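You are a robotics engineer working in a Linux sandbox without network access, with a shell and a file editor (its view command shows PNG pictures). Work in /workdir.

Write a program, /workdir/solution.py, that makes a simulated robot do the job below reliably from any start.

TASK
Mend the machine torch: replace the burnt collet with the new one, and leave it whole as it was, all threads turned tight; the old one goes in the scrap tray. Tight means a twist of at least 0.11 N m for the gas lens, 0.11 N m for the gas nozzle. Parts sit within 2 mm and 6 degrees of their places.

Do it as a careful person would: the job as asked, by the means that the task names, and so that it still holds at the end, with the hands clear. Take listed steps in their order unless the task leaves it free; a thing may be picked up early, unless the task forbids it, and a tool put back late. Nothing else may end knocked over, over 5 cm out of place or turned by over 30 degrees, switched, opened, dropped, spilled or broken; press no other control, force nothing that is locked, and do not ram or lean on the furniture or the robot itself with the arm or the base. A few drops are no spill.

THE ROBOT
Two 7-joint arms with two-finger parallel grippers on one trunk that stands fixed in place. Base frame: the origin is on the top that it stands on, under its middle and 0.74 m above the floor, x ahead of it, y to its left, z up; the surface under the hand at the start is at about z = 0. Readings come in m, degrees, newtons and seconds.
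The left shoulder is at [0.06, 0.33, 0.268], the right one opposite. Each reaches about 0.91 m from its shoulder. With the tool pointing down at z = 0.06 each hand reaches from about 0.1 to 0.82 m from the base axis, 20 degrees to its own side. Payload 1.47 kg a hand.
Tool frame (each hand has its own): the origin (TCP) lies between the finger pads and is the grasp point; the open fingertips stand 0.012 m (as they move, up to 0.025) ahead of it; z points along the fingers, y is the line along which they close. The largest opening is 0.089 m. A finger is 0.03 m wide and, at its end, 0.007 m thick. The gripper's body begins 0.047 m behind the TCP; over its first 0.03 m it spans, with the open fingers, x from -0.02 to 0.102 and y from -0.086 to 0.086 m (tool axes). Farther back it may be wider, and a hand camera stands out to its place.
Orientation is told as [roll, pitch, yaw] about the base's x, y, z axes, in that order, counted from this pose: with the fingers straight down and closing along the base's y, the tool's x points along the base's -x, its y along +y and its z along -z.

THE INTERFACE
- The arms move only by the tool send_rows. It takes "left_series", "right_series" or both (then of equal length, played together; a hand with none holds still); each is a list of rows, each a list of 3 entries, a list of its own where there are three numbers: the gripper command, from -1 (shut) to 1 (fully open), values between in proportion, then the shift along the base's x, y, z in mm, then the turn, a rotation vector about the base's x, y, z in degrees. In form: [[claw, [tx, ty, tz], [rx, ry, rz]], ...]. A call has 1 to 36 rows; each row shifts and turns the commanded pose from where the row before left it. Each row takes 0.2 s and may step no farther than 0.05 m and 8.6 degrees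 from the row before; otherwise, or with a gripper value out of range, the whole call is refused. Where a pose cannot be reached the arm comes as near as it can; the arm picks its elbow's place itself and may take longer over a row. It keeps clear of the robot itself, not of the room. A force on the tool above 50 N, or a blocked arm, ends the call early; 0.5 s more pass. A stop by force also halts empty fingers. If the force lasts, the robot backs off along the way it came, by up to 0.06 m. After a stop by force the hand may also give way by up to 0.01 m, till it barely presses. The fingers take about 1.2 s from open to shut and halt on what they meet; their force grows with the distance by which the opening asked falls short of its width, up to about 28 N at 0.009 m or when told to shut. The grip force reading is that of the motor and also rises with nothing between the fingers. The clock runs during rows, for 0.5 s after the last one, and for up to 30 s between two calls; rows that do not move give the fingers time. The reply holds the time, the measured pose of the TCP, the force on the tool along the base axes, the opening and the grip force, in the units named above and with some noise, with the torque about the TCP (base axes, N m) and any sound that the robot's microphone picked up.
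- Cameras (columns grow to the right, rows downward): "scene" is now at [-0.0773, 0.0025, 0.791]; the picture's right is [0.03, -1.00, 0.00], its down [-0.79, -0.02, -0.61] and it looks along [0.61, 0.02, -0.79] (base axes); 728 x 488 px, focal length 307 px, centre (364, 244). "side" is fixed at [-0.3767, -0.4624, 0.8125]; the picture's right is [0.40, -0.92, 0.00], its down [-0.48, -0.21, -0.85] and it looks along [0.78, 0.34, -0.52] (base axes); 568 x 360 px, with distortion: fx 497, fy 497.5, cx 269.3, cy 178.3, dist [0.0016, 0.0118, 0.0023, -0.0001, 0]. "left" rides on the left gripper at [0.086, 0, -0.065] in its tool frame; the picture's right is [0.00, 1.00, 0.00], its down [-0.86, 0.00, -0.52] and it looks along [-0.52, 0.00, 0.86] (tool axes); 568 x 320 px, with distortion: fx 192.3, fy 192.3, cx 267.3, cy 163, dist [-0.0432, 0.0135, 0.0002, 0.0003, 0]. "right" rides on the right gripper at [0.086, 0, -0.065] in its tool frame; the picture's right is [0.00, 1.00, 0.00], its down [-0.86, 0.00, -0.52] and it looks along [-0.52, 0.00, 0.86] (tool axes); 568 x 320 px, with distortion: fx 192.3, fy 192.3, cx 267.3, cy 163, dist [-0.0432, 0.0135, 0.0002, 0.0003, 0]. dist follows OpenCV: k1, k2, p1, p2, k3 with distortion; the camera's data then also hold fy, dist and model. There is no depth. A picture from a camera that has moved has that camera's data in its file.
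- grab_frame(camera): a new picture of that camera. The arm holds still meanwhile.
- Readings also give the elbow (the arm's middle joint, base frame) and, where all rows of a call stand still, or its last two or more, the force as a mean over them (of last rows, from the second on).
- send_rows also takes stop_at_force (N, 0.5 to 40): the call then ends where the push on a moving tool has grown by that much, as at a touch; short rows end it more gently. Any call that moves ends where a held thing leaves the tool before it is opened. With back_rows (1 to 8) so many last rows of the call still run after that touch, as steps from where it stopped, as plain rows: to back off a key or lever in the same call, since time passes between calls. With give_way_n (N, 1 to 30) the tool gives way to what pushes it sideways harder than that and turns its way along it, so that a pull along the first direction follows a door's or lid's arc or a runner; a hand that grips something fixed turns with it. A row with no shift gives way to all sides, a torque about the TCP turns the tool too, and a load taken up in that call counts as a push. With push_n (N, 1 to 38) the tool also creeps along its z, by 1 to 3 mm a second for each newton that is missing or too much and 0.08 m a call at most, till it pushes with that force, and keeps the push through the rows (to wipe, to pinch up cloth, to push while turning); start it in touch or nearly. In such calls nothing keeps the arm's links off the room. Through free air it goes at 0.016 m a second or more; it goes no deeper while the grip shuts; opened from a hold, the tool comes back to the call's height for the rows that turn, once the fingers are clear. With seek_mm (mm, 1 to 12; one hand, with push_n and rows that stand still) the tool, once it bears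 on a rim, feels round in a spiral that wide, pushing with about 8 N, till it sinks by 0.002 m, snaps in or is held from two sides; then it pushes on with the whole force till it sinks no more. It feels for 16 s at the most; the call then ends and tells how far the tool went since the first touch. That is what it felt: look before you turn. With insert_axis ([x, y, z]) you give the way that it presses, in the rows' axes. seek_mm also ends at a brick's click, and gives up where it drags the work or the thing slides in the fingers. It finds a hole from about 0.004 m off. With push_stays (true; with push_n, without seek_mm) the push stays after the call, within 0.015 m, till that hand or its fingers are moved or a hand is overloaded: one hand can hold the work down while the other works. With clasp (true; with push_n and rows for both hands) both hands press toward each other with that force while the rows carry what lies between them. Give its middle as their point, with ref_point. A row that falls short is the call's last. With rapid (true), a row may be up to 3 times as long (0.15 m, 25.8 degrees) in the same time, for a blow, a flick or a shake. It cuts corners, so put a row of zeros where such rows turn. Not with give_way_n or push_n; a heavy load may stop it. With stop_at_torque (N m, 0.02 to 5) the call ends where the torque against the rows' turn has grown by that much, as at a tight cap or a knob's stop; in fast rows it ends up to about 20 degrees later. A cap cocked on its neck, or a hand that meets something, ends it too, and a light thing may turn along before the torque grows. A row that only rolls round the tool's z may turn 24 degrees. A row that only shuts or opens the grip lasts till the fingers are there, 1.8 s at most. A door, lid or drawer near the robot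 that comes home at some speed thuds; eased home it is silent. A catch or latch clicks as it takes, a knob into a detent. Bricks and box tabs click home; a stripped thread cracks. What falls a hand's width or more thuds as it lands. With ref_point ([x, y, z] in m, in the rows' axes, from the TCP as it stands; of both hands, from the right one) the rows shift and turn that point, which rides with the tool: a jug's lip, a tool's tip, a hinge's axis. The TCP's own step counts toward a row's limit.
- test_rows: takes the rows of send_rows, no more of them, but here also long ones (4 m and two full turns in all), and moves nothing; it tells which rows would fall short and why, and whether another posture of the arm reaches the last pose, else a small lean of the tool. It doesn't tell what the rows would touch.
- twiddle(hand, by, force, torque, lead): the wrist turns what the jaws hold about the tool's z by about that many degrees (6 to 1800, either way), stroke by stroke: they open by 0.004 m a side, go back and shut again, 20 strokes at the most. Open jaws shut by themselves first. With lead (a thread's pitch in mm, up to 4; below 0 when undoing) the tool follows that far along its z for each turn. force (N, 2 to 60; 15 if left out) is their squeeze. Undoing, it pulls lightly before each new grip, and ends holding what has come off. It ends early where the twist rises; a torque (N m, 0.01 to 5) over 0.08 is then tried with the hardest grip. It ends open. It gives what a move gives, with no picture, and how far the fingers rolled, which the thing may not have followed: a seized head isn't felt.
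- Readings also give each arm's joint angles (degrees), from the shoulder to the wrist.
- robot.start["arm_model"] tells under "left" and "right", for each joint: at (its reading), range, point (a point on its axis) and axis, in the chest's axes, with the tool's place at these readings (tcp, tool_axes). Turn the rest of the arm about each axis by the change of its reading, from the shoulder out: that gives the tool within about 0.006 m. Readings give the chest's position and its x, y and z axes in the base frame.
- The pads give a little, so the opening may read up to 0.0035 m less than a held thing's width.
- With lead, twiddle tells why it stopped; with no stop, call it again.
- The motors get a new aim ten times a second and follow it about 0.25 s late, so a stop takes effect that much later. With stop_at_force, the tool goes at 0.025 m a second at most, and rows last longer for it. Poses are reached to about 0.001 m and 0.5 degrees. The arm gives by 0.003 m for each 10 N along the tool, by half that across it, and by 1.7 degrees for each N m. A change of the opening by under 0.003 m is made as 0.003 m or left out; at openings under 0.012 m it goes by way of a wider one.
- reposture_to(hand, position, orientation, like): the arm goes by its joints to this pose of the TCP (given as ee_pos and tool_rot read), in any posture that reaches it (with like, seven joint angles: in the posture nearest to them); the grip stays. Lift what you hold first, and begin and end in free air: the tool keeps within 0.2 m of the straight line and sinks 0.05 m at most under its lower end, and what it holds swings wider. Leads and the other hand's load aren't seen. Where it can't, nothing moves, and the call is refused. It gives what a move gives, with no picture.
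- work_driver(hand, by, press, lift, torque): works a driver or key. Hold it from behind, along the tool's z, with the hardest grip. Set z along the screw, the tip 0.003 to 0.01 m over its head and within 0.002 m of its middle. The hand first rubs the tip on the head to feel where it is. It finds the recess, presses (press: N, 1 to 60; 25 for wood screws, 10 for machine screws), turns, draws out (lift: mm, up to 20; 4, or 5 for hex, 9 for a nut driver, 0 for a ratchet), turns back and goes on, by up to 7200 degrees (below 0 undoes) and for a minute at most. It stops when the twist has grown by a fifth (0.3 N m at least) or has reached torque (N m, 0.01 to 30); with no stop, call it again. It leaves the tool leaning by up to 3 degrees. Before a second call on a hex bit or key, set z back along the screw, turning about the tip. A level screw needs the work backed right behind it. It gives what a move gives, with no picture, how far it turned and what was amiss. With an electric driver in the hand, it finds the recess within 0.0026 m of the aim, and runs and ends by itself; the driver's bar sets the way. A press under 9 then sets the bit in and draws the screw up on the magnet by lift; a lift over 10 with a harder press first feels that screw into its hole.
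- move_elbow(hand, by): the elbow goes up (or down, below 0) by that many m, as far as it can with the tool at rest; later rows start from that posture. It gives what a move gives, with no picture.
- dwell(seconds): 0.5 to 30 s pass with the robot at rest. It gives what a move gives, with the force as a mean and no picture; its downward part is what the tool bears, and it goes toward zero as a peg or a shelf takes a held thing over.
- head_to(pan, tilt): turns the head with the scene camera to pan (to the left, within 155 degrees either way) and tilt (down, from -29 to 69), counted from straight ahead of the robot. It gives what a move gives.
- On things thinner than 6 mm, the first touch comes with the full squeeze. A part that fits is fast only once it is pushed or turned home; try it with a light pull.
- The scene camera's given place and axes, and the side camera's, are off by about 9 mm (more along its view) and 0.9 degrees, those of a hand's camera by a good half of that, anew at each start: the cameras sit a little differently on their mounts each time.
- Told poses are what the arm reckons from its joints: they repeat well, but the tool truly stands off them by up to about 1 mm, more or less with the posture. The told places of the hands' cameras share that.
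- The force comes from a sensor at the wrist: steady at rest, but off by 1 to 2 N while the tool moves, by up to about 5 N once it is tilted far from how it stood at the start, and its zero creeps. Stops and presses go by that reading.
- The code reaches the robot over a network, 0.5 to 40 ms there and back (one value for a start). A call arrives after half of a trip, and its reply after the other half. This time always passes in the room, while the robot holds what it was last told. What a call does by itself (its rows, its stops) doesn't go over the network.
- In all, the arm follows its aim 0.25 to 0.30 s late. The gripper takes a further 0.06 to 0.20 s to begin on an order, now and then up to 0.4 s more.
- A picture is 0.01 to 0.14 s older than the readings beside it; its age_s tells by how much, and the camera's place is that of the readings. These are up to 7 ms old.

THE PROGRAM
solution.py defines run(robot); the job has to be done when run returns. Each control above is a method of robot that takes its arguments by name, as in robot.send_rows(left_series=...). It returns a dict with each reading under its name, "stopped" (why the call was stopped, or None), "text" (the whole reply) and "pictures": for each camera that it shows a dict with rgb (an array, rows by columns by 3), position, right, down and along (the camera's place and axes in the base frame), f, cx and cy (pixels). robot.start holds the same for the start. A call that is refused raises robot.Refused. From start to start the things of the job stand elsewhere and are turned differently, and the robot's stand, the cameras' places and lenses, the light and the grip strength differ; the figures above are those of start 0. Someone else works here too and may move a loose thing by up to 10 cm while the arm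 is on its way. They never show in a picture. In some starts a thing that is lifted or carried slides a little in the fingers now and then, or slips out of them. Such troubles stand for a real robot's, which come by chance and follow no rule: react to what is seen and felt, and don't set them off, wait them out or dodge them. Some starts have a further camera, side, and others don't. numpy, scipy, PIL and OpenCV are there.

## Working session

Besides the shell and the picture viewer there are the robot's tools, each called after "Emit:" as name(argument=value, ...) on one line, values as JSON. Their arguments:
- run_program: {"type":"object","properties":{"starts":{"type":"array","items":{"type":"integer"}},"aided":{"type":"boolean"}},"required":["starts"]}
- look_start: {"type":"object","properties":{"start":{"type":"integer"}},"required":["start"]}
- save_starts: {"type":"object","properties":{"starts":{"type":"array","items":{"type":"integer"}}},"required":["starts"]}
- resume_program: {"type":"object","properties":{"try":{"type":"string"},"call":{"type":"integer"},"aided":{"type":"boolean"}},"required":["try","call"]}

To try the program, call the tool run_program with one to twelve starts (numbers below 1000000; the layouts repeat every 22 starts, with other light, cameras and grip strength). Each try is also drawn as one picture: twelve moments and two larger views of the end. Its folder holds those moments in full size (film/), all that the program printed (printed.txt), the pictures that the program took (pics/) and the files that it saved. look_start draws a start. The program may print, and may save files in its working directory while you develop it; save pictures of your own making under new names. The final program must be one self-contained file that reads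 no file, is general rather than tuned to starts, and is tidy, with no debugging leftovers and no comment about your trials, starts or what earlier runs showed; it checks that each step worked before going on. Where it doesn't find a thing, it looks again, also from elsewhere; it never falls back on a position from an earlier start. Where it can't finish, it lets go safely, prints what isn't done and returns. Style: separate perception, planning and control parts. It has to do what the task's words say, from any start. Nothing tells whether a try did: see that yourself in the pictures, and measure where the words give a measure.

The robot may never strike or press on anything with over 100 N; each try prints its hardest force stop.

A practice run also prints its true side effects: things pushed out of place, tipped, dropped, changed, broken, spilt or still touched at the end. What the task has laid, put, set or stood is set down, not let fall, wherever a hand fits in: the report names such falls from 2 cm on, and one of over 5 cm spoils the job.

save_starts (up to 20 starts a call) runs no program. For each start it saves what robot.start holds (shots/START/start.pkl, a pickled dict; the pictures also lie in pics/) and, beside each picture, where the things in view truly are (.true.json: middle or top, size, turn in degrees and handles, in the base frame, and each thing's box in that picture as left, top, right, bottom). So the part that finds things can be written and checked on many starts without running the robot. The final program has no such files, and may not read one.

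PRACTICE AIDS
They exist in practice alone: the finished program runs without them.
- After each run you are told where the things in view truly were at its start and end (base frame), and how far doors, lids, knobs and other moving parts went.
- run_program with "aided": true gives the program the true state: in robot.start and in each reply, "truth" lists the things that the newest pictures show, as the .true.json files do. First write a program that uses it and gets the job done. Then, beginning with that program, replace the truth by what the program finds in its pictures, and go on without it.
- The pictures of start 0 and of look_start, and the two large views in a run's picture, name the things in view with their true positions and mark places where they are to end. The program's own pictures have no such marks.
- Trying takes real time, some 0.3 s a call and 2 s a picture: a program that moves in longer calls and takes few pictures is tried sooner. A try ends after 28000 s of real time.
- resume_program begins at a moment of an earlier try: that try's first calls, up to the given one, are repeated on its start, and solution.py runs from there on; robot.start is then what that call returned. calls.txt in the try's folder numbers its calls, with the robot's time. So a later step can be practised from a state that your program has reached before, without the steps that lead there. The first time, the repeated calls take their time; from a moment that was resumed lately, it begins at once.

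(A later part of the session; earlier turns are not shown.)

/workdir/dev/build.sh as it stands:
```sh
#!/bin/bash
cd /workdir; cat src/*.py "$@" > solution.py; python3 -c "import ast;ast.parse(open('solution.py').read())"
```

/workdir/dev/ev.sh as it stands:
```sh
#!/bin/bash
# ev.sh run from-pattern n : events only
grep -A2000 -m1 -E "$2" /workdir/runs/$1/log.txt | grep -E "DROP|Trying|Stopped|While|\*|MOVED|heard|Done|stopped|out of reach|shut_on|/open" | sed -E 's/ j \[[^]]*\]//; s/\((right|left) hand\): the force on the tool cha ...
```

```bash
cd /workdir && grep -n -B3 -A22 "t 493.7" runs/037_start187706/log.txt | sed -E 's/ j \[[^]]*\]//; s/\(right hand\): the force on the tool changed by as much as was asked.*/TOUCH/; s#/follow##' | cut -c1-175; dev/ev.sh 037_start187706 "t 527.7" 40 165 | grep -v -E "KNOCK|/open" | sed -E 's/ F \[[^]]*\]//' | cut -c1-150 | head -24
```

```text
230-   * check_grip None electrode at [0.2319 0.0411 0.0482] yaw 150.9 lean 0.8 ERR [0.5 0.8 1.7] tyaw 47.0 ttilt 2 cpu 0.0
231-   * refine True spares holder at [0.2294 0.0899 0.    ] yaw -89.0 lean 0.0 ERR [-0.6 -0.1  0. ] tyaw -90.0 ttilt 0 cpu 0.2
232-      r move/go 2 t 490.4 p [0.2537, 0.0267, 0.0999] e [ 1.   0.6 -0.5] r [-1.0, -44.6, 151.6] F [-0.7, -0.2, -0.3] Tz -0.06 w 0.004 
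233:      r insert/feel 20 t 493.7 p [0.2539, 0.027, 0.0884] e [ 1.2  0.9 -0. ] r [-0.9, -44.6, 151.6] F [-0.8, -0.4, 0.5] Tz -0.06 w 0.004 stopped in row 14 TOUCH
234-      r move/go 2 t 494.7 p [0.2538, 0.0266, 0.0964] e [ 1.1  0.5 -0. ] r [-1.0, -44.6, 151.7] F [-0.7, -0.1, -0.1] Tz -0.06 w 0.004 
235-      r move/go 2 t 495.6 p [0.2536, 0.0266, 0.1065] e [0.8 0.5 0.1] r [-1.0, -44.6, 151.6] F [-0.7, 0.1, -0.3] Tz -0.05 w 0.004 
236-   v042 right insert
237-   * check_grip None electrode at [0.2318 0.0407 0.0495] yaw 150.9 lean 0.8 ERR [0.3 0.4 2. ] tyaw 47.0 ttilt 2 cpu 0.0
238-   * refine True spares holder at [0.2298 0.0898 0.    ] yaw -89.0 lean 0.0 ERR [-0.2 -0.2  0. ] tyaw -90.0 ttilt 0 cpu 0.3
239-      r move/go 2 t 496.9 p [0.2537, 0.0266, 0.1011] e [0.5 0.4 0.2] r [-1.0, -44.6, 151.7] F [-0.7, 0.0, -0.1] Tz -0.04 w 0.004 
240-      r insert/feel 21 t 500.5 p [0.2541, 0.0267, 0.0886] e [ 0.9  0.5 -0. ] r [-1.0, -44.6, 151.7] F [-0.5, 0.1, 0.4] Tz -0.03 w 0.004 stopped in row 16 TOUCH
241-      r move/go 2 t 501.5 p [0.254, 0.0265, 0.0969] e [0.8 0.3 0.3] r [-1.0, -44.6, 151.7] F [-0.8, 0.0, -0.2] Tz -0.05 w 0.004 
242-      r move/go 2 t 502.4 p [0.2537, 0.0264, 0.1067] e [0.5 0.2 0.1] r [-1.0, -44.6, 151.6] F [-0.7, -0.1, -0.2] Tz -0.05 w 0.004 
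243-   v043 right insert
244-   * check_grip None electrode at [0.2318 0.0404 0.0497] yaw 150.9 lean 0.8 ERR [0.4 0.2 2.2] tyaw 47.0 ttilt 2 cpu 0.0
245-   * refine True spares holder at [0.2296 0.0899 0.    ] yaw -89.1 lean 0.0 ERR [-0.4 -0.1  0. ] tyaw -90.0 ttilt 0 cpu 0.3
246-      r move/go 2 t 503.7 p [0.2553, 0.0254, 0.101] e [0.5 0.2 0.1] r [-1.0, -44.6, 151.7] F [-0.6, -0.1, -0.2] Tz -0.04 w 0.004 
247-      r insert/feel 21 t 507.3 p [0.2558, 0.0252, 0.0886] e [ 1.  0. -0.] r [-1.0, -44.6, 151.7] F [-0.4, 0.0, 0.4] Tz -0.05 w 0.004 stopped in row 15 TOUCH
248-      r move/go 2 t 508.2 p [0.2556, 0.0255, 0.0964] e [ 0.8  0.3 -0.2] r [-1.0, -44.6, 151.7] F [-0.8, 0.0, -0.3] Tz -0.04 w 0.004 
249-      r move/go 2 t 509.2 p [0.2531, 0.0267, 0.1067] e [0.1 0.4 0.1] r [-1.0, -44.6, 151.6] F [-0.6, -0.1, -0.3] Tz -0.05 w 0.004 
250-   v044 right insert
251-   * check_grip None electrode at [0.2312 0.0406 0.0496] yaw 150.9 lean 0.8 ERR [0.8 0.4 1.1] tyaw 47.0 ttilt 2 cpu 0.0
252-   * refine True spares holder at [0.2296 0.0898 0.    ] yaw -89.0 lean 0.0 ERR [-0.4 -0.2  0. ] tyaw -90.0 ttilt 0 cpu 0.3
253-      r move/go 2 t 510.5 p [0.2518, 0.0276, 0.1012] e [0.6 0.2 0.3] r [-0.9, -44.6, 151.7] F [-0.6, -0.1, -0.3] Tz -0.04 w 0.004 
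254-      r insert/feel 21 t 514.2 p [0.2521, 0.0281, 0.0885] e [ 0.9  0.7 -0. ] r [-1.0, -44.6, 151.7] F [-0.5, 0.0, 0.4] Tz -0.06 w 0.004 stopped in row 16 TOUCH
255-      r move/go 2 t 515.1 p [0.2517, 0.0278, 0.0962] e [ 0.5  0.4 -0.3] r [-1.0, -44.6, 151.6] F [-0.6, 0.0, -0.2] Tz -0.03 w 0.004 
      r insert/feel/follow 21 t 527.7 p [0.2511, 0.0297, 0.0884] r [-1.0, -44.6, 151.7] w 0.004 stopped in row 16 TOUCH
Trying again, since the electrode has not gone home.
      r put/feel/follow 10 t 544.1 p [0.4393, -0.5184, 0.0281] r [0.4, 45.4, -119.0] w 0.004 stopped in row 6 TOUCH
   * find_part True electrode at [ 0.4684 -0.4692  0.002 ] yaw -118.0 lean 90.0 ERR [ 0.5 -2.7  0. ] tyaw 150.0 ttilt 90
      r pick/feel/follow 4 t 597.3 p [0.4409, -0.5192, 0.0281] r [0.0, 44.8, -118.4] w 0.024 stopped in row 4 TOUCH
      r transfer/pick/shut_on 1 t 598.9 p [0.4407, -0.5191, 0.0281] r [-0.1, 44.8, -118.4] w 0.004 
   * check_grip None electrode at [0.2302 0.0403 0.0812] yaw 150.9 lean 0.4 ERR [1.4 0.2 0.7] tyaw 46.0 ttilt 2
   * refine True spares holder at [0.23   0.0902 0.    ] yaw -89.2 lean 0.0 ERR [0.  0.2 0. ] tyaw -90.0 ttilt 0
   * check_grip None electrode at [0.2301 0.0408 0.0485] yaw 150.9 lean 0.4 ERR [ 1.3 -0.4  1. ] tyaw 46.0 ttilt 2
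   * refine True spares holder at [0.2299 0.0899 0.    ] yaw -89.1 lean 0.0 ERR [-0.1 -0.1  0. ] tyaw -90.0 ttilt 0
      r insert/feel/follow 9 t 620.3 p [0.2533, 0.027, 0.0645] r [-0.1, -45.5, 151.0] w 0.004 stopped in row 7 TOUCH
Done: pull the electrode out.
   * refine True torch at [ 0.2259 -0.1002  0.    ] yaw -88.9 lean 0.0 ERR [ 0.9 -0.2]
      r transfer/pick/shut_on 1 t 635.2 p [0.2256, -0.0998, 0.133] r [0.0, -0.4, -118.8] w 0.0124 
   * check_grip None burnt collet at [0.3485 0.1123 0.0824] yaw -149.9 lean 0.2 ERR [ 0.5 -0.7 -0.1] tyaw -151.0 ttilt 0
   * refine True scrap tray at [ 0.3505  0.1098 -0.    ] yaw 91.0 lean 0.0 ERR [ 0.5 -0.2 -0.5] tyaw -90.0 ttilt 0
      r put/feel/follow 11 t 647.6 p [0.3497, 0.1104, 0.0507] r [0.0, -0.2, -179.4] w 0.0124 stopped in row 7 TOUCH
Done: put the burnt collet in the scrap tray.
   * refine True new collet at [ 0.1655  0.004  -0.    ] yaw 0.0 lean 0.0 ERR [ 0.5 -0.  -0.5] tyaw -131.0 ttilt 0
      r transfer/pick/shut_on 1 t 659.0 p [0.1645, 0.004, 0.0475] r [-0.1, -0.4, -89.7] w 0.0128 
   * check_grip None new collet at [ 0.2258 -0.1007  0.1304] yaw -28.8 lean 0.3 ERR [ 0.8 -0.6 -0.1] tyaw -160.0 ttilt 1
   * refine True torch at [ 0.2253 -0.1004  0.    ] yaw -88.9 lean 0.0 ERR [ 0.3 -0.4]
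      r insert/feel/follow 12 t 668.1 p [0.2248, -0.0998, 0.1332] r [0.0, -0.4, -118.8] w 0.0128 stopped in row 11 TOUCH
Done: fit the new collet.
```

```bash
cd /workdir && dev/build.sh dev/log.py && wc -l solution.py && (time OMP_NUM_THREADS=1 python3 dev/p3.py) 2>&1 | tail -30
```

```text
2248 solution.py
14 r missing ['slotted block'] 0 0 0 0 1 0 0 0 0 0
15 l missing ['spares holder', 'scrap tray', 'slotted block', 'leaflet'] 0 0 0 1 0 0 0
16 r missing ['leaflet'] 1/10 0 0 0 0 5*/10 1 0 0 1/10
17 l missing [] 0 0 0 0 0 1 0 0 0 0
18 r missing ['leaflet'] 0 0 0 0 0 0 0 0 0 0
19 r missing [] 0 0 0 0 0 2 0 0 0 0
20 r missing ['leaflet'] 1/10 0 0 0 0 2 0 0 0 1/10
21 r missing [] 0 0 0 0 0 0 0 0 0 0
22 r missing [] 0 0 0 0 1 1 0 0 0 0
23 r missing ['leaflet'] 0 0 0 0 0 1 0 0 0 0
24 r missing ['slotted block'] 0 0 0 0 1 1 0 0 0 0
25 r missing ['leaflet'] 1/10 0 0 0 0 0 0 0 0 1/10
26 r missing ['leaflet'] 0 0 0 0 0 0 0 0 0 0
27 r missing ['slotted block'] 0 0 0 0 0 2 0 0 0 0
28 r missing ['leaflet'] 1/10 0 0 0 0 1/10 0 0 0 1/10
29 r missing ['leaflet'] 0 0 0 0 0 0 0 0 0 0
30 r missing ['leaflet'] 1/10 0 0 0 0 1 0 0 0 1/10
31 r missing [] 0 0 0 0 0 1 0 0 0 0
32 r missing ['leaflet'] 0 0 0 0 0 2 0 0 0 0
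33 r missing [] 0 0 0 0 1 3/10 0 0 0 0
34 r missing ['leaflet'] 0 0 0 0 0 1 0 0 0 0
35 r missing [] 0 0 0 0 1 0 0 0 0 0
36 r missing ['slotted block'] 0 0 0 0 1 0 0 0 0 0
37 l missing ['spares holder', 'scrap tray', 'slotted block'] 0 0 0 1 0 0 0
38 r missing [] 1/10 0 0 0 1 6*/10 1 0 0 1/10
39 l missing [] 0 0 0 0 0 1 0 0 0 0

real	0m8.706s
user	0m16.859s
sys	0m0.065s
```

```bash
cd /workdir && cat src/i_job.py
```

```text
# ----------------------------------------------------------------------------
# The job
# ----------------------------------------------------------------------------

TIGHT = 0.11            # N m
FIRM = 2.2 * TIGHT      # the twist aimed at
STROKE = 220.0          # of the wrist, for each grip on a threaded part
SAFE_HEIGHT = 0.082     # over everything loose, wherever someone may have put it
SLIDE_ROOM = 0.018      # under a carried part, in case it slides down in the fingers
INSERTION_OFFSETS = (0, 0, 0.0012, -0.0012, 0.0024, -0.0024)     # toward the camera, which is what it judges worst
SEARCH_RINGS = ((0, 1), (0.17, 6), (0.34, 8))     # radius, number of places
CALIBRATION_ROUND = ((-105, 0.23), (-50, 0.19), (0, 0.25), (50, 0.19), (105, 0.23))     # swing, height


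class Job:
    def __init__(self, robot):
        start, self.world = robot.start, World()
        shoulders = {side: np.add(start["chest position"], start["arm_model"][side]["point"][0])
                     for side in ("left", "right")}
        self.arms = [Arm(robot, side, Planner(side, shoulders, self.world)) for side in shoulders]
        self.arm = self.main = None     # the arm at work, and the one that suits the torch best
        self.eyes = Eyes(robot, self.world)
        self.reached = []       # where a hand has reached for the part being moved, without getting hold of it
        self.steps = [(GUIDE, self.bench, "take the wire guide off"),
                      (NOZZLE, self.bench, "unscrew the gas nozzle"),
                      (LENS, self.bench, "unscrew the gas lens"),
                      (ELECTRODE, self.holder, "pull the electrode out"),
                      (OLD_COLLET, self.tray, "put the burnt collet in the scrap tray"),
                      (NEW_COLLET, self.seat, "fit the new collet"),
                      (ELECTRODE, self.seat, "fit the electrode"),
                      (LENS, self.seat, "screw the gas lens on"),
                      (NOZZLE, self.seat, "screw the gas nozzle on"),
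                      (GUIDE, self.seat, "fit the wire guide")]

    @property
    def planners(self):
        return [arm.planner for arm in sorted(self.arms, key=lambda arm: arm is not self.main)]

    def mend(self):
        try:
            self.survey()
        except Setback as setback:
            print(f"Looking about again, since {setback}.")
            self.survey()
        for part, destination, words in list(self.steps):
            try:
                self.transfer(part, destination)
            except Trouble as trouble:
                if part is not OLD_COLLET or self.arm.load or part in self.world.fitted():
                    raise
                print(f"Going on without the burnt collet, since {trouble}.")
            else:
                self.steps.remove((part, destination, words))
                print(f"Done: {words}.")

    def withdraw(self):
        """Sets down what is still in the hand, and takes the hand away from the work."""
        if self.arm is None:
            return
        for action in (self.free_hand, self.drop_gently, self.rest):
            try:
                action()
            except (Trouble, Setback, self.arm.robot.Refused) as trouble:
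                print(f"While withdrawing: {trouble}.")

    # Where parts go: each destination gives the poses that will do there

    def seat(self, part):
        return [self.world.seat(part)]

    def bench(self, part):
        return resting(part, self.main.planner.free_spot(part), [np.eye(3)])

    def holder(self, _):
        return [self.world.small_hole()]

    def tray(self, part):
        return resting(part, self.world[TRAY].place + GROUNDS[TRAY] * UP, [np.eye(3), *part.sides])

    def parking(self, part):
        return self.holder(part) if part is ELECTRODE else self.bench(part)

    def refuge(self, part):
        """Where the part in the hand can be set down as it is held."""
        planner = self.arm.planner
        options = [resting(part, planner.free_spot(part, roomy), attitudes)
                   for attitudes in ([np.eye(3)], part.sides) for roomy in (True, False)]
        if part is ELECTRODE:   # it can't stand, and it may be the holder's hole that the trouble was with
            options = [*options[2:], self.holder(part)]
        return min(options, key=lambda berths: np.isinf(planner.placing(part, self.arm.grip, berths)[0]))

    # Looking about

    def survey(self):
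        self.eyes.mounts.clear()
        for arm in self.arms:
            arm.move(arm.aim.raised(max(0.4 - arm.aim.place[2], 0)))
            arm.travel(arm.planner.rest_pose())
        self.eyes.find_torch()
        torch = self.world[TORCH].place
        self.main = min(self.arms, key=lambda arm: arm.planner.stretch(Pose(torch + 0.2 * UP, tool_axes(0))))
        views = [self.eyes.overview, *self.use(self.main)]
        self.eyes.find_loose(views[:1], LEAFLET, torch, 0.7)
        for thing in (TRAY, HOLDER, SLOTTED_BLOCK, NEW_COLLET):
            if not self.eyes.find_loose(views, thing, torch, 0.5) and thing is not SLOTTED_BLOCK:
                self.search(thing, torch)

    def use(self, arm):
        """Brings this arm to the work and the other to rest; returns the views that calibrate its camera."""
        if self.arm not in (None, arm):
            self.rest()
        self.arm, views = arm, []
        while arm.side not in self.eyes.mounts:
            if len(views) > 2 * len(CALIBRATION_ROUND):
                raise Trouble("the torch can't be made out from the hand")
            torch, higher = self.world[TORCH].place, 0.005 * len(views)
            for swing, height in CALIBRATION_ROUND:
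                over = Pose(torch + (height + higher) * UP, tool_axes(arm.planner.bearing(torch) + swing))
                arm.travel(arm.planner.within_reach(over))
                views.append(self.eyes.hand(arm))
            self.eyes.calibrate(arm.side, views)
        return views

    def rest(self):
        self.arm.travel(self.arm.planner.rest_pose())

    def look_at(self, spot, height):
        """Views of a spot from up to three sides; the other arm takes them if it gets there much better."""
        arms = [self.arm] if self.arm.load else self.arms
        options = [(arm, arm.planner.viewpoints(spot, height, arm.opening)) for arm in arms]
        arm, tools = max(options, key=lambda option: len(option[1]) + 1.5 * (option[0] is self.arm))
        views = []
        for tool in tools:
            self.use(arm)
            try:
                arm.travel(tool)
            except Slip:
                raise
            except Setback:
                continue
            views.append(self.eyes.hand(arm))
        return views

    def search(self, thing, near):
        """Looks for a thing from above, ever farther round where it was; for a part also from close by."""
        tried = []
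        for radius, count in SEARCH_RINGS:
            for bearing in np.arange(count) * 360 / count:
                centre = Pose.level(*near[:2], 0, bearing)((radius, 0, 0))
                views = self.look_at(centre, 0.23)
                if not views:
                    continue
                if not isinstance(thing, Part):
                    if self.eyes.find_loose(views, thing, centre, 0.3, self.arm.held):
                        return
                    continue
                self.eyes.track(views[len(views) // 2])
                self.eyes.follow_knocks(views, thing, centre)
                for spot in self.eyes.leads(views, thing, centre):
                    if all(apart(spot, other) > 0.025 for other in tried):
                        tried.append(spot)
                        if self.inspect(spot, thing):
                            return
        raise Trouble(f"the {thing.name} is nowhere to be seen")

    def inspect(self, spot, part):
        """Looks for the part at this spot from close by, and tells whether it is found."""
        views = self.look_at(spot, 0.11)
        if len(views) < 2:
            return False
        self.eyes.follow_knocks(views, part, spot)
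        return self.eyes.find_part(views, part, spot, lambda pose: self.tries_at(part, pose) < 4)

    # Moving parts

    def transfer(self, part, destination):
        """Takes a part to its destination in as many stages as it needs. After a setback it finds the part anew."""
        unsure, fell = False, None
        for _ in range(12):
            try:
                if unsure:
                    self.free_hand()
                    self.search(part, self.world[part].place if part in self.world else fell)
                    if fell is None and self.may_stay(part, destination):
                        return
                stage = self.next_stage(part, destination)
                self.pick(part, stage)
                self.put(part, stage)
                if stage == destination:
                    return
                unsure = not upright(self.world[part])  # once laid down, it may roll
            except Setback as setback:
                print(f"Trying again, since {setback}.")
                unsure, fell = True, setback.place if isinstance(setback, Slip) else fell
        raise Trouble(f"the {part.name} could not be moved")

    def tries_at(self, part, pose):
        return sum(np.linalg.norm(pose(part.middle) - place) < 0.01 for place in self.reached)

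    def may_stay(self, part, destination):
        """Whether a part that is to come off the torch is where it is wanted."""
        pose, bearer = self.world[part], self.world.bearer(destination(part)[0].place)
        there = self.world.bearer(pose.place) is bearer and (upright(pose) or bearer is TRAY)
        return there and destination != self.seat

    def next_stage(self, part, destination):
        """A part goes to its seat only from a true stand, and one that is hard to take on is first moved elsewhere."""
        pose = self.world[part]
        if destination == self.seat and not self.world.socket(pose) and angle(pose.axes[:, 2], UP) > 2:
            destination = self.parking
        stop = stopover(self.planners, part, pose, destination(part))
        return destination if stop is None else lambda _: [stop]

    def free_hand(self):
        """Sets down a part that is being carried, or lets go of one that is not, and rises clear."""
        arm, part = self.arm, self.arm.load
        if part and part not in self.world:
            self.put(part, self.refuge)
        elif part or arm.asked_opening == 0:
            arm.open(arm.opening + 0.012)
        arm.feel(arm.planner.within_reach(arm.aim.raised(0.05)), 10)

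    def drop_gently(self):
        """As a last resort, lowers a part to the bench however it is held."""
        arm = self.arm
        if arm.load:
            arm.travel(Pose(arm.planner.free_spot(arm.load, roomy=True) + 0.16 * UP, arm.aim.axes))
            arm.feel(arm.aim.raised(-0.15), 2)
            arm.open(arm.opening + FINGER_ROOM)
            self.free_hand()

    def pick(self, part, destination):
        self.reached.append(self.world[part](part.middle))
        grasp = self.approach(part, destination)
        arm, pose = self.arm, self.world[part]
        leeway = 0.0 if upright(pose) else 0.003    # beside a lying part the fingers may meet the ground
        if arm.feel(grasp.raised(-leeway), 4) and (not leeway or arm.tool.place[2] > grasp.place[2] + leeway):
            raise Setback(f"a finger has met something by the {part.name}")
        arm.shut_on(part, grip_on(part, pose, Pose(arm.tool.place, grasp.axes)))
        self.reached.clear()
        if part.thread and part in self.world.fitted():
            self.unscrew(part, grasp)
        if arm.feel(arm.aim.raised(max(rise(self.world, part, arm.aim * arm.grip), 0)), 8):
            raise Setback(f"the {part.name} has stuck")
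        del self.world[part]
        arm.planner.failed.clear()
        arm.move(arm.planner.within_reach(arm.aim.raised(SLIDE_ROOM)))

    def approach(self, part, destination):
        """Brings an open hand just over the part; returns the pose for the grasp, as the part is seen from there."""
        for _ in range(4):
            planned = self.world[part]
            planner, grasp = best_grasp(self.planners, part, planned, destination(part))
            if grasp.tool is None or (self.tries_at(part, planned) > 3 and not self.world.socket(planned)):
                self.dislodge(part)
                raise Setback(f"the {part.name} had to be pushed into the open")
            arm = next(arm for arm in self.arms if arm.planner is planner)
            self.use(arm)
            planner.failed.append(grasp.tool)   # till it has worked
            arm.open(grasp.opening)
            arm.travel(planner.within_reach(hovering(grasp.tool, max(part.top(planned) + 0.012, SAFE_HEIGHT))))
            view = self.eyes.hand(arm)
            if not self.eyes.track(view):
                break
            planner.failed.pop()
        else:
            raise Setback("things keep moving")
        socket = self.world.socket(planned)
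        seen = self.eyes.refine([view], socket or part) if socket or angle(planned.axes[:, 2], UP) < 2 else True
        if part is ELECTRODE and socket is HOLDER:
            seen = self.eyes.measure_lean([view, *self.side_views()])
        if (not seen or self.eyes.misses(view, part)) and self.tries_at(part, planned) < 2:
            raise Setback(f"the {part.name} is not where it was")
        tool = self.world[part] * planned.inverse() * grasp.tool
        arm.move(hovering(tool, part.top(planned) + 0.008))
        return tool

    def dislodge(self, part):
        """Pushes a loose part that the fingers can't get round toward the open."""
        pose = self.world[part]
        arm, shove = min(((arm, arm.planner.shove(part, pose)) for arm in self.arms),
                         key=lambda option: option[1].cost + 3 * (option[0] is not self.arm))
        if shove.tool is None or self.world.socket(pose):
            raise Trouble(f"no hand can take the {part.name} where it has to go")
        self.use(arm)
        arm.open(0.0)
        arm.travel(arm.planner.within_reach(hovering(shove.tool, SAFE_HEIGHT)))
        arm.move(shove.tool.raised(0.025))
        if arm.feel(shove.tool.raised(-0.003), 3):
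            arm.move(arm.aim.raised(0.001))
        if arm.tool.place[2] < shove.tool.place[2] + 0.003:
            arm.feel(arm.aim.shifted(shove.shift), 8)
            self.world[part] = pose.shifted(0.7 * shove.shift)
            arm.move(arm.aim.shifted(0.003 * UP - 0.1 * shove.shift))
        arm.move(arm.planner.within_reach(arm.aim.raised(0.04)))

    def side_views(self):
        arm, views = self.arm, []
        for tool in [arm.planner.within_reach(arm.aim * Pose((0, aside, 0))) for aside in (-0.05, 0.05)]:
            if arm.planner.allows(tool, arm.opening):
                arm.travel(tool)
                views.append(self.eyes.hand(arm))
        return views

    def put(self, part, destination):
        arm = self.arm
        goal = self.carry(part, destination)
        socket = self.world.socket(goal * arm.grip)
        if socket:
            goal = self.insert(part, goal, socket)
        elif arm.feel(goal.raised(0.008), 4) or not arm.feel(goal.raised(-0.010), 2, 0.002):
            raise Setback(f"the {part.name} has not met the ground where it should")
        self.world[part] = goal * arm.grip
        if part.thread and socket:
            self.screw_on(part, goal)
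        arm.open(arm.opening + FINGER_ROOM)
        if tilt_of(arm.aim) > 25:
            arm.move(arm.planner.within_reach(arm.aim * Pose((0, 0, -0.035))))
        arm.move(arm.planner.within_reach(hovering(arm.aim, part.top(self.world[part]) + 0.012)))
        if upright(self.world[part]) and self.eyes.misses(self.eyes.hand(arm), part):
            raise Setback(f"the {part.name} is not where it was put")

    def carry(self, part, destination):
        """Brings the held part over its destination; returns the tool's pose that holds it there."""
        arm = self.arm
        for _ in range(4):
            cost, goal = arm.planner.placing(part, arm.grip, destination(part))
            if np.isinf(cost):
                raise Setback(f"the {part.name} can't be put down from this grasp")
            berth = goal * arm.grip
            height = max(rise(self.world, part, berth) + SLIDE_ROOM, SAFE_HEIGHT - part.bottom(berth))
            arm.travel(arm.planner.within_reach(goal.raised(height)))
            view = self.eyes.hand(arm)
            if upright(berth):
                self.eyes.check_grip(arm, view)
            if self.eyes.track(view, arm.held):
                continue
            bearer = self.world.bearer(berth.place)
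            if bearer is None:
                return berth * arm.grip.inverse()
            before = self.world[bearer]
            if self.eyes.refine([view], bearer, arm.held) or bearer is TORCH:
                return self.world[bearer] * before.inverse() * berth * arm.grip.inverse()
            self.search(bearer, before.place)
        raise Setback("things keep moving")

    def insert(self, part, goal, socket):
        """Lowers the part home, or to the start of its thread; returns the tool's pose that holds it home."""
        arm, berth = self.arm, goal * self.arm.grip
        entry, rim = rise(self.world, part, berth), HOLE_DEPTH if socket is HOLDER else part.entry
        for attempt, aside in enumerate(INSERTION_OFFSETS):
            if attempt or socket is HOLDER:
                arm.move(goal.raised(entry + 0.010))
                view, before = self.eyes.hand(arm), self.world[socket]
                self.eyes.check_grip(arm, view, pressed=attempt > 0)
                self.eyes.refine([view], socket, arm.held)
                berth = self.world[socket] * before.inverse() * berth
                doubt = 1 + tilt_of(goal) / 60      # a tilted camera judges it worse still
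                goal = (berth * arm.grip.inverse()).shifted(turn("z", goal.yaw) @ (doubt * aside, 0, 0))
            arm.move(goal.raised(entry + 0.006))
            on_rim = part is ELECTRODE and arm.feel(goal.raised(rim - 0.005), 2, 0.001)   # a harder touch tips it
            if not on_rim and not arm.feel(goal.raised(part.thread - 0.010), 3, 0.004):
                arm.move(goal.raised(entry))
                raise Setback(f"the {part.name} has met nothing")
            if part is not ELECTRODE and arm.tool.place[2] - goal.place[2] - part.thread > 0.0018:
                arm.seek()
            short = arm.tool.place[2] - goal.place[2] - part.thread
            if short < 0.005:
                arm.grip = goal.raised(short).inverse() * berth
                return goal.raised(short)
            if on_rim:
                arm.grip = arm.tool.inverse() * (arm.tool * arm.grip).raised(rim - short)
                goal = berth * arm.grip.inverse()
            arm.move(arm.aim.raised(max(goal.place[2] + entry - arm.aim.place[2], 0.003)))
        raise Setback(f"the {part.name} has not gone home")

    # Threads

    def rewind(self, part, place, swing):
        """Lets go of a threaded part and takes it again with the wrist turned to this swing."""
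        arm, grip = self.arm, self.arm.grip
        arm.open(part.span(grip.axes[1]) + 0.014)
        arm.roll(swing - arm.swing, 23)
        arm.move(Pose(place, tool_axes(arm.aim.yaw)))
        arm.shut_on(part, grip)

    def unscrew(self, part, grasp):
        arm, risen = self.arm, self.world[part].place[2] - part.seat[2]
        home = grasp.place - risen * UP
        for _ in range(12):
            stroke = STROKE / 2 - arm.swing
            arm.roll(stroke, 15, THREAD_PITCH)
            risen += stroke * THREAD_PITCH / 360
            if risen > part.thread and not arm.resists_pull():
                return
            self.rewind(part, home + min(risen, part.thread) * UP, -STROKE / 2)
        raise Trouble(f"the {part.name} does not come off its thread")

    def screw_on(self, part, goal):
        """Turns the part till it bears well over the twist asked; a smaller margin does if the fingers slip."""
        arm, sunk, twists = self.arm, 0.0, []
        for _ in range(12):
            self.rewind(part, goal.place + max(part.thread - sunk, 0) * UP, STROKE / 2)
            before, near_seat = arm.swing, sunk > part.thread - 0.8 * THREAD_PITCH
            if arm.roll(-STROKE, 6.5 if near_seat else 12, THREAD_PITCH, stop_at_torque=0.07):
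                twists.append(self.tighten())
            sunk += (before - arm.swing) * THREAD_PITCH / 360
            if max(twists, default=0) > (FIRM if len(twists) < 3 else 1.35 * TIGHT):
                if sunk < 0.6 * part.thread:
                    raise Setback(f"the {part.name} has jammed on its thread")
                return
        raise Setback(f"the {part.name} does not come tight")

    def tighten(self):
        """Turns on by small steps; returns the highest twist that the part has borne over two of them."""
        arm, twists, borne = self.arm, [], 0.0
        while borne <= FIRM and len(twists) < 20 and arm.swing > -STROKE / 2 - 20:
            arm.roll(-2, 2)
            twists.append(arm.reading("wrist_torque")[2])
            if len(twists) > 1:
                borne = max(borne, min(twists[-2:]))
            if len(twists) > 3 and np.mean(twists[-4:]) < 0.04:
                break
        return borne


def run(robot):
    job = Job(robot)
    try:
        job.mend()
    except (Trouble, Setback, robot.Refused) as trouble:
        print(f"Stopped, since {trouble}.")
    job.withdraw()
    for *_, words in job.steps:
        print(f"Not done: {words}.")
```

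Emit:
run_program(starts=[19498,362137,797838,671054,228081,154062,2198,771179,506877,191776,628363,435481], aided=true)

```text
start 19498: the program ran to its end; ended at 570 s after 329 calls; force stops 0; side effects: none; picture: runs/038_start19498/film.png
truly, at the start (base frame, m): insulator ring middle [0.65, -0.025, 0.088], turned 0.0 degrees; new collet middle [0.603, 0.129, 0.016], turned 155.0 degrees; wire guide middle [0.684, -0.025, 0.12], turned 0.0 degrees; gas nozzle middle [0.65, -0.025, 0.118], turned 0.0 degrees; scrap top [0.477, 0.068, 0.004], turned -178.0 degrees; scrap tray middle [0.477, 0.068, 0.013], turned -178.0 degrees; slotted block middle [0.45, -0.175, 0.014], turned 9.0 degrees; spares holder middle [0.46, -0.02, 0.015], turned 0.0 degrees; leaflet middle [0.785, 0.288, 0.133], turned 5.0 degrees
truly, at the end (base frame, m): insulator ring middle [0.65, -0.025, 0.088], turned 0.0 degrees; new collet middle [0.65, -0.025, 0.102], turned 140.0 degrees; wire guide middle [0.684, -0.025, 0.12], turned -1.0 degrees; gas nozzle middle [0.65, -0.025, 0.118], turned 8.0 degrees; scrap top [0.477, 0.068, 0.004], turned -178.0 degrees

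start 362137: the program ran to its end; ended at 709 s after 401 calls; force stops 0; side effects: none; picture: runs/038_start362137/film.png
truly, at the start (base frame, m): insulator ring middle [0.513, 0.265, 0.088], turned 45.0 degrees; new collet middle [0.441, 0.057, 0.016], turned 124.0 degrees; pointed tungsten electrode middle [0.513, 0.265, 0.118], turned 45.0 degrees; wire guide middle [0.537, 0.289, 0.12], turned 45.0 degrees; gas nozzle middle [0.513, 0.265, 0.118], turned 45.0 degrees; scrap top [0.298, 0.193, 0.004], turned 33.0 degrees; leaflet middle [0.463, 0.548, 0.133], turned 35.0 degrees; slotted block middle [0.477, 0.017, 0.014], turned 54.0 degrees; spares holder middle [0.375, 0.134, 0.015], turned 45.0 degrees; scrap tray middle [0.298, 0.193, 0.013], turned 33.0 degrees
truly, at the end (base frame, m): insulator ring middle [0.513, 0.265, 0.088], turned 45.0 degrees; new collet middle [0.513, 0.265, 0.102], turned 142.0 degrees; wire guide middle [0.537, 0.289, 0.12], turned 45.0 degrees; gas nozzle middle [0.513, 0.265, 0.118], turned 53.0 degrees; burnt collet middle [0.297, 0.193, 0.02], turned 0.0 degrees; scrap top [0.298, 0.193, 0.004], turned 33.0 degrees; leaflet middle [0.463, 0.548, 0.133], turned 35.0 degrees
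Trying again, since the wire guide has left the fingers.

start 797838: the program ran to its end; ended at 593 s after 345 calls; force stops 0; side effects: none; picture: runs/038_start797838/film.png
truly, at the start (base frame, m): insulator ring middle [0.65, -0.025, 0.088], turned 0.0 degrees; new collet middle [0.53, -0.085, 0.016], turned -106.0 degrees; wire guide middle [0.684, -0.025, 0.12], turned 0.0 degrees; gas lens middle [0.65, -0.025, 0.112], turned 0.0 degrees; gas nozzle middle [0.65, -0.025, 0.118], turned 0.0 degrees; scrap top [0.44, 0.1, 0.004], turned 0.0 degrees; slotted block middle [0.45, -0.175, 0.014], turned 9.0 degrees; spares holder middle [0.46, -0.02, 0.015], turned 0.0 degrees; scrap tray middle [0.44, 0.1, 0.013], turned 0.0 degrees
truly, at the end (base frame, m): new collet middle [0.65, -0.025, 0.102], turned -151.0 degrees; wire guide middle [0.684, -0.025, 0.12], turned 0.0 degrees; gas lens middle [0.65, -0.025, 0.112], turned 8.0 degrees; gas nozzle middle [0.65, -0.025, 0.118], turned 11.0 degrees; scrap top [0.44, 0.1, 0.004], turned 0.0 degrees

start 671054: the program ran to its end; ended at 694 s after 394 calls; force stops 0; side effects: none; picture: runs/038_start671054/film.png
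truly, at the start (base frame, m): insulator ring middle [0.65, -0.075, 0.088], turned 0.0 degrees; new collet middle [0.604, -0.148, 0.016], turned 6.0 degrees; wire guide middle [0.684, -0.075, 0.12], turned 0.0 degrees; gas nozzle middle [0.65, -0.075, 0.118], turned 0.0 degrees; scrap top [0.44, 0.05, 0.004], turned 0.0 degrees; slotted block middle [0.45, -0.225, 0.014], turned 9.0 degrees; scrap tray middle [0.44, 0.05, 0.013], turned 0.0 degrees; spares holder middle [0.46, -0.07, 0.015], turned 0.0 degrees
truly, at the end (base frame, m): insulator ring middle [0.65, -0.075, 0.088], turned 0.0 degrees; new collet middle [0.65, -0.075, 0.102], turned 125.0 degrees; pointed tungsten electrode middle [0.65, -0.075, 0.118], turned 104.0 degrees; wire guide middle [0.683, -0.075, 0.12], turned 0.0 degrees; gas nozzle middle [0.65, -0.075, 0.118], turned 10.0 degrees; burnt collet middle [0.441, 0.051, 0.02], turned 63.0 degrees; scrap top [0.44, 0.05, 0.004], turned 0.0 degrees
Trying again, since the electrode has left the fingers.

start 228081: the program ran to its end; ended at 580 s after 342 calls; force stops 0; side effects: none; picture: runs/038_start228081/film.png
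truly, at the start (base frame, m): insulator ring middle [0.6, -0.075, 0.088], turned 0.0 degrees; new collet middle [0.324, -0.145, 0.016], turned -155.0 degrees; wire guide middle [0.634, -0.075, 0.12], turned 0.0 degrees; gas nozzle middle [0.6, -0.075, 0.118], turned 0.0 degrees; scrap top [0.39, 0.05, 0.004], turned 0.0 degrees; scrap tray middle [0.39, 0.05, 0.013], turned 0.0 degrees; slotted block middle [0.4, -0.225, 0.014], turned 9.0 degrees; spares holder middle [0.41, -0.07, 0.015], turned 0.0 degrees
truly, at the end (base frame, m): insulator ring middle [0.6, -0.075, 0.088], turned 0.0 degrees; new collet middle [0.6, -0.075, 0.102], turned 143.0 degrees; wire guide middle [0.633, -0.075, 0.12], turned 0.0 degrees; gas nozzle middle [0.6, -0.075, 0.118], turned 9.0 degrees; scrap top [0.39, 0.05, 0.004], turned 0.0 degrees

start 154062: the program ran to its end; ended at 567 s after 334 calls; force stops 0; side effects: none; picture: runs/038_start154062/film.png
truly, at the start (base frame, m): insulator ring middle [0.6, -0.025, 0.088], turned 0.0 degrees; new collet middle [0.542, -0.162, 0.016], turned 90.0 degrees; wire guide middle [0.634, -0.025, 0.12], turned 0.0 degrees; gas nozzle middle [0.6, -0.025, 0.118], turned 0.0 degrees; scrap top [0.39, 0.1, 0.004], turned 0.0 degrees; scrap tray middle [0.39, 0.1, 0.013], turned 0.0 degrees; spares holder middle [0.41, -0.02, 0.015], turned 0.0 degrees; slotted block middle [0.4, -0.175, 0.014], turned 9.0 degrees
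truly, at the end (base frame, m): insulator ring middle [0.6, -0.025, 0.088], turned 0.0 degrees; new collet middle [0.6, -0.025, 0.102], turned 93.0 degrees; wire guide middle [0.634, -0.025, 0.12], turned 0.0 degrees; gas nozzle middle [0.6, -0.025, 0.118], turned 13.0 degrees; scrap top [0.39, 0.1, 0.004], turned 0.0 degrees

start 2198: the program ran to its end; ended at 664 s after 374 calls; force stops 0; side effects: none; picture: runs/038_start2198/film.png
truly, at the start (base frame, m): new collet middle [0.564, 0.025, 0.016], turned -105.0 degrees; wire guide middle [0.684, -0.025, 0.12], turned 0.0 degrees; gas lens middle [0.65, -0.025, 0.112], turned 0.0 degrees; gas nozzle middle [0.65, -0.025, 0.118], turned 0.0 degrees; scrap top [0.44, 0.1, 0.004], turned 0.0 degrees; scrap tray middle [0.44, 0.1, 0.013], turned 0.0 degrees; slotted block middle [0.45, -0.175, 0.014], turned 9.0 degrees; spares holder middle [0.46, -0.02, 0.015], turned 0.0 degrees
truly, at the end (base frame, m): insulator ring middle [0.65, -0.025, 0.088], turned 0.0 degrees; new collet middle [0.65, -0.025, 0.102], turned -167.0 degrees; wire guide middle [0.684, -0.025, 0.12], turned 0.0 degrees; gas lens middle [0.65, -0.025, 0.112], turned 14.0 degrees; gas nozzle middle [0.65, -0.025, 0.118], turned 10.0 degrees; burnt collet middle [0.44, 0.101, 0.02], turned -63.0 degrees; scrap top [0.44, 0.1, 0.004], turned 0.0 degrees
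Trying again, since the gas lens can't be put down from this grasp.

start 771179: the program ran to its end; ended at 596 s after 349 calls; force stops 0; side effects: none; picture: runs/038_start771179/film.png
truly, at the start (base frame, m): insulator ring middle [0.6, -0.025, 0.088], turned 0.0 degrees; new collet middle [0.587, -0.129, 0.016], turned -166.0 degrees; wire guide middle [0.634, -0.025, 0.12], turned 0.0 degrees; gas nozzle middle [0.6, -0.025, 0.118], turned 0.0 degrees; scrap top [0.39, 0.1, 0.004], turned 0.0 degrees; scrap tray middle [0.39, 0.1, 0.013], turned 0.0 degrees; slotted block middle [0.4, -0.175, 0.014], turned 9.0 degrees; spares holder middle [0.41, -0.02, 0.015], turned 0.0 degrees; leaflet middle [0.7, 0.193, 0.133], turned -2.0 degrees
truly, at the end (base frame, m): insulator ring middle [0.6, -0.025, 0.088], turned 0.0 degrees; new collet middle [0.6, -0.025, 0.102], turned -150.0 degrees; wire guide middle [0.634, -0.025, 0.12], turned 0.0 degrees; gas nozzle middle [0.6, -0.025, 0.118], turned 7.0 degrees; burnt collet middle [0.391, 0.099, 0.02], turned 64.0 degrees; scrap top [0.39, 0.1, 0.004], turned 0.0 degrees

start 506877: the program ran to its end; ended at 603 s after 336 calls; force stops 0; side effects: none; picture: runs/038_start506877/film.png
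truly, at the start (base frame, m): insulator ring middle [0.225, -0.1, 0.088], turned -90.0 degrees; new collet middle [0.351, 0.199, 0.016], turned -153.0 degrees; pointed tungsten electrode middle [0.225, -0.1, 0.118], turned -90.0 degrees; wire guide middle [0.225, -0.134, 0.12], turned -90.0 degrees; gas lens middle [0.225, -0.1, 0.112], turned -90.0 degrees; gas nozzle middle [0.225, -0.1, 0.118], turned -90.0 degrees; scrap top [0.35, 0.11, 0.004], turned -90.0 degrees; leaflet middle [0.538, -0.045, 0.133], turned -96.0 degrees; scrap tray middle [0.35, 0.11, 0.013], turned -90.0 degrees; spares holder middle [0.23, 0.09, 0.015], turned -90.0 degrees
truly, at the end (base frame, m): new collet middle [0.225, -0.1, 0.102], turned 173.0 degrees; wire guide middle [0.225, -0.134, 0.12], turned -90.0 degrees; gas lens middle [0.225, -0.1, 0.112], turned -94.0 degrees; gas nozzle middle [0.225, -0.1, 0.118], turned -86.0 degrees; burnt collet middle [0.35, 0.11, 0.02], turned -150.0 degrees; scrap top [0.35, 0.11, 0.004], turned -90.0 degrees

start 191776: the program ran to its end; ended at 578 s after 336 calls; force stops 0; side effects: none; picture: runs/038_start191776/film.png
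truly, at the start (base frame, m): insulator ring middle [0.225, -0.1, 0.088], turned -90.0 degrees; new collet middle [0.165, 0.004, 0.016], turned -131.0 degrees; pointed tungsten electrode middle [0.225, -0.1, 0.118], turned -90.0 degrees; wire guide middle [0.225, -0.134, 0.12], turned -90.0 degrees; gas lens middle [0.225, -0.1, 0.112], turned -90.0 degrees; gas nozzle middle [0.225, -0.1, 0.118], turned -90.0 degrees; scrap top [0.35, 0.11, 0.004], turned -90.0 degrees; spares holder middle [0.23, 0.09, 0.015], turned -90.0 degrees; scrap tray middle [0.35, 0.11, 0.013], turned -90.0 degrees; leaflet middle [0.542, -0.099, 0.133], turned -84.0 degrees; slotted block middle [0.075, 0.1, 0.014], turned -81.0 degrees
truly, at the end (base frame, m): insulator ring middle [0.225, -0.1, 0.088], turned -90.0 degrees; new collet middle [0.225, -0.1, 0.102], turned -68.0 degrees; pointed tungsten electrode middle [0.225, -0.1, 0.118], turned -90.0 degrees; wire guide middle [0.225, -0.134, 0.12], turned -89.0 degrees; gas lens middle [0.225, -0.1, 0.112], turned -85.0 degrees; gas nozzle middle [0.225, -0.1, 0.118], turned -95.0 degrees; burnt collet middle [0.351, 0.111, 0.02], turned 13.0 degrees; scrap top [0.35, 0.11, 0.004], turned -90.0 degrees

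start 628363: the program ran to its end; ended at 566 s after 332 calls; force stops 0; side effects: none; picture: runs/038_start628363/film.png
truly, at the start (base frame, m): insulator ring middle [0.6, -0.025, 0.088], turned 0.0 degrees; new collet middle [0.472, -0.122, 0.016], turned -47.0 degrees; wire guide middle [0.634, -0.025, 0.12], turned 0.0 degrees; gas nozzle middle [0.6, -0.025, 0.118], turned 0.0 degrees; scrap top [0.39, 0.1, 0.004], turned 0.0 degrees; slotted block middle [0.4, -0.175, 0.014], turned 9.0 degrees; scrap tray middle [0.39, 0.1, 0.013], turned 0.0 degrees; spares holder middle [0.41, -0.02, 0.015], turned 0.0 degrees; leaflet middle [0.625, 0.282, 0.133], turned -7.0 degrees
truly, at the end (base frame, m): insulator ring middle [0.6, -0.025, 0.088], turned 0.0 degrees; new collet middle [0.6, -0.025, 0.102], turned -40.0 degrees; wire guide middle [0.634, -0.025, 0.12], turned 0.0 degrees; gas nozzle middle [0.6, -0.025, 0.118], turned 12.0 degrees; scrap top [0.39, 0.1, 0.004], turned 0.0 degrees

start 435481: the program ran to its end; ended at 573 s after 328 calls; force stops 0; side effects: none; picture: runs/038_start435481/film.png
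truly, at the start (base frame, m): insulator ring middle [0.6, -0.025, 0.088], turned 0.0 degrees; new collet middle [0.587, -0.129, 0.016], turned -166.0 degrees; wire guide middle [0.634, -0.025, 0.12], turned 0.0 degrees; gas nozzle middle [0.6, -0.025, 0.118], turned 0.0 degrees; scrap top [0.39, 0.1, 0.004], turned 0.0 degrees; slotted block middle [0.4, -0.175, 0.014], turned 9.0 degrees; scrap tray middle [0.39, 0.1, 0.013], turned 0.0 degrees; spares holder middle [0.41, -0.02, 0.015], turned 0.0 degrees; leaflet middle [0.7, 0.193, 0.133], turned -2.0 degrees
truly, at the end (base frame, m): insulator ring middle [0.6, -0.025, 0.088], turned 0.0 degrees; new collet middle [0.6, -0.025, 0.102], turned -106.0 degrees; wire guide middle [0.634, -0.025, 0.12], turned 1.0 degrees; gas nozzle middle [0.6, -0.025, 0.118], turned 12.0 degrees; scrap top [0.39, 0.1, 0.004], turned 0.0 degrees
```

```bash
cd /workdir && cat dev/show.sh dev/ev.sh && dev/show.sh runs/038_start2198 "can't be put" 25 | cut -c1-220
```

```text
#!/bin/bash
# show.sh run from-pattern n
grep -A${3:-60} -m1 -E "$2" /workdir/runs/$1/log.txt | sed -E 's/ j \[[^]]*\]//; s/\(right hand\): the force on the tool changed by as much as was asked.*/TOUCH/; s/\(left hand\): the force on the tool changed by as much as was asked.*/TOUCH/; s#/follow/send2?##; s#/send2##' | cut -c1-${4:-190}
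#!/bin/bash
# ev.sh run from-pattern n : events only
grep -A2000 -m1 -E "$2" /workdir/runs/$1/log.txt | grep -E "DROP|Trying|Stopped|While|\*|MOVED|heard|Done|stopped|out of reach|shut_on|/open" | sed -E 's/ j \[[^]]*\]//; s/\((right|left) hand\): the force on the tool changed by as much as was asked.*/TOUCH/; s#/follow/send2?##; s#/send2##; s/ e \[[^]]*\]//; s/ Tz [-0-9.]*//; s/ cpu.*//' | head -${3:-60} | cut -c1-${4:-175}grep: /workdir/runs/runs/038_start2198/log.txt: No such file or directory
```

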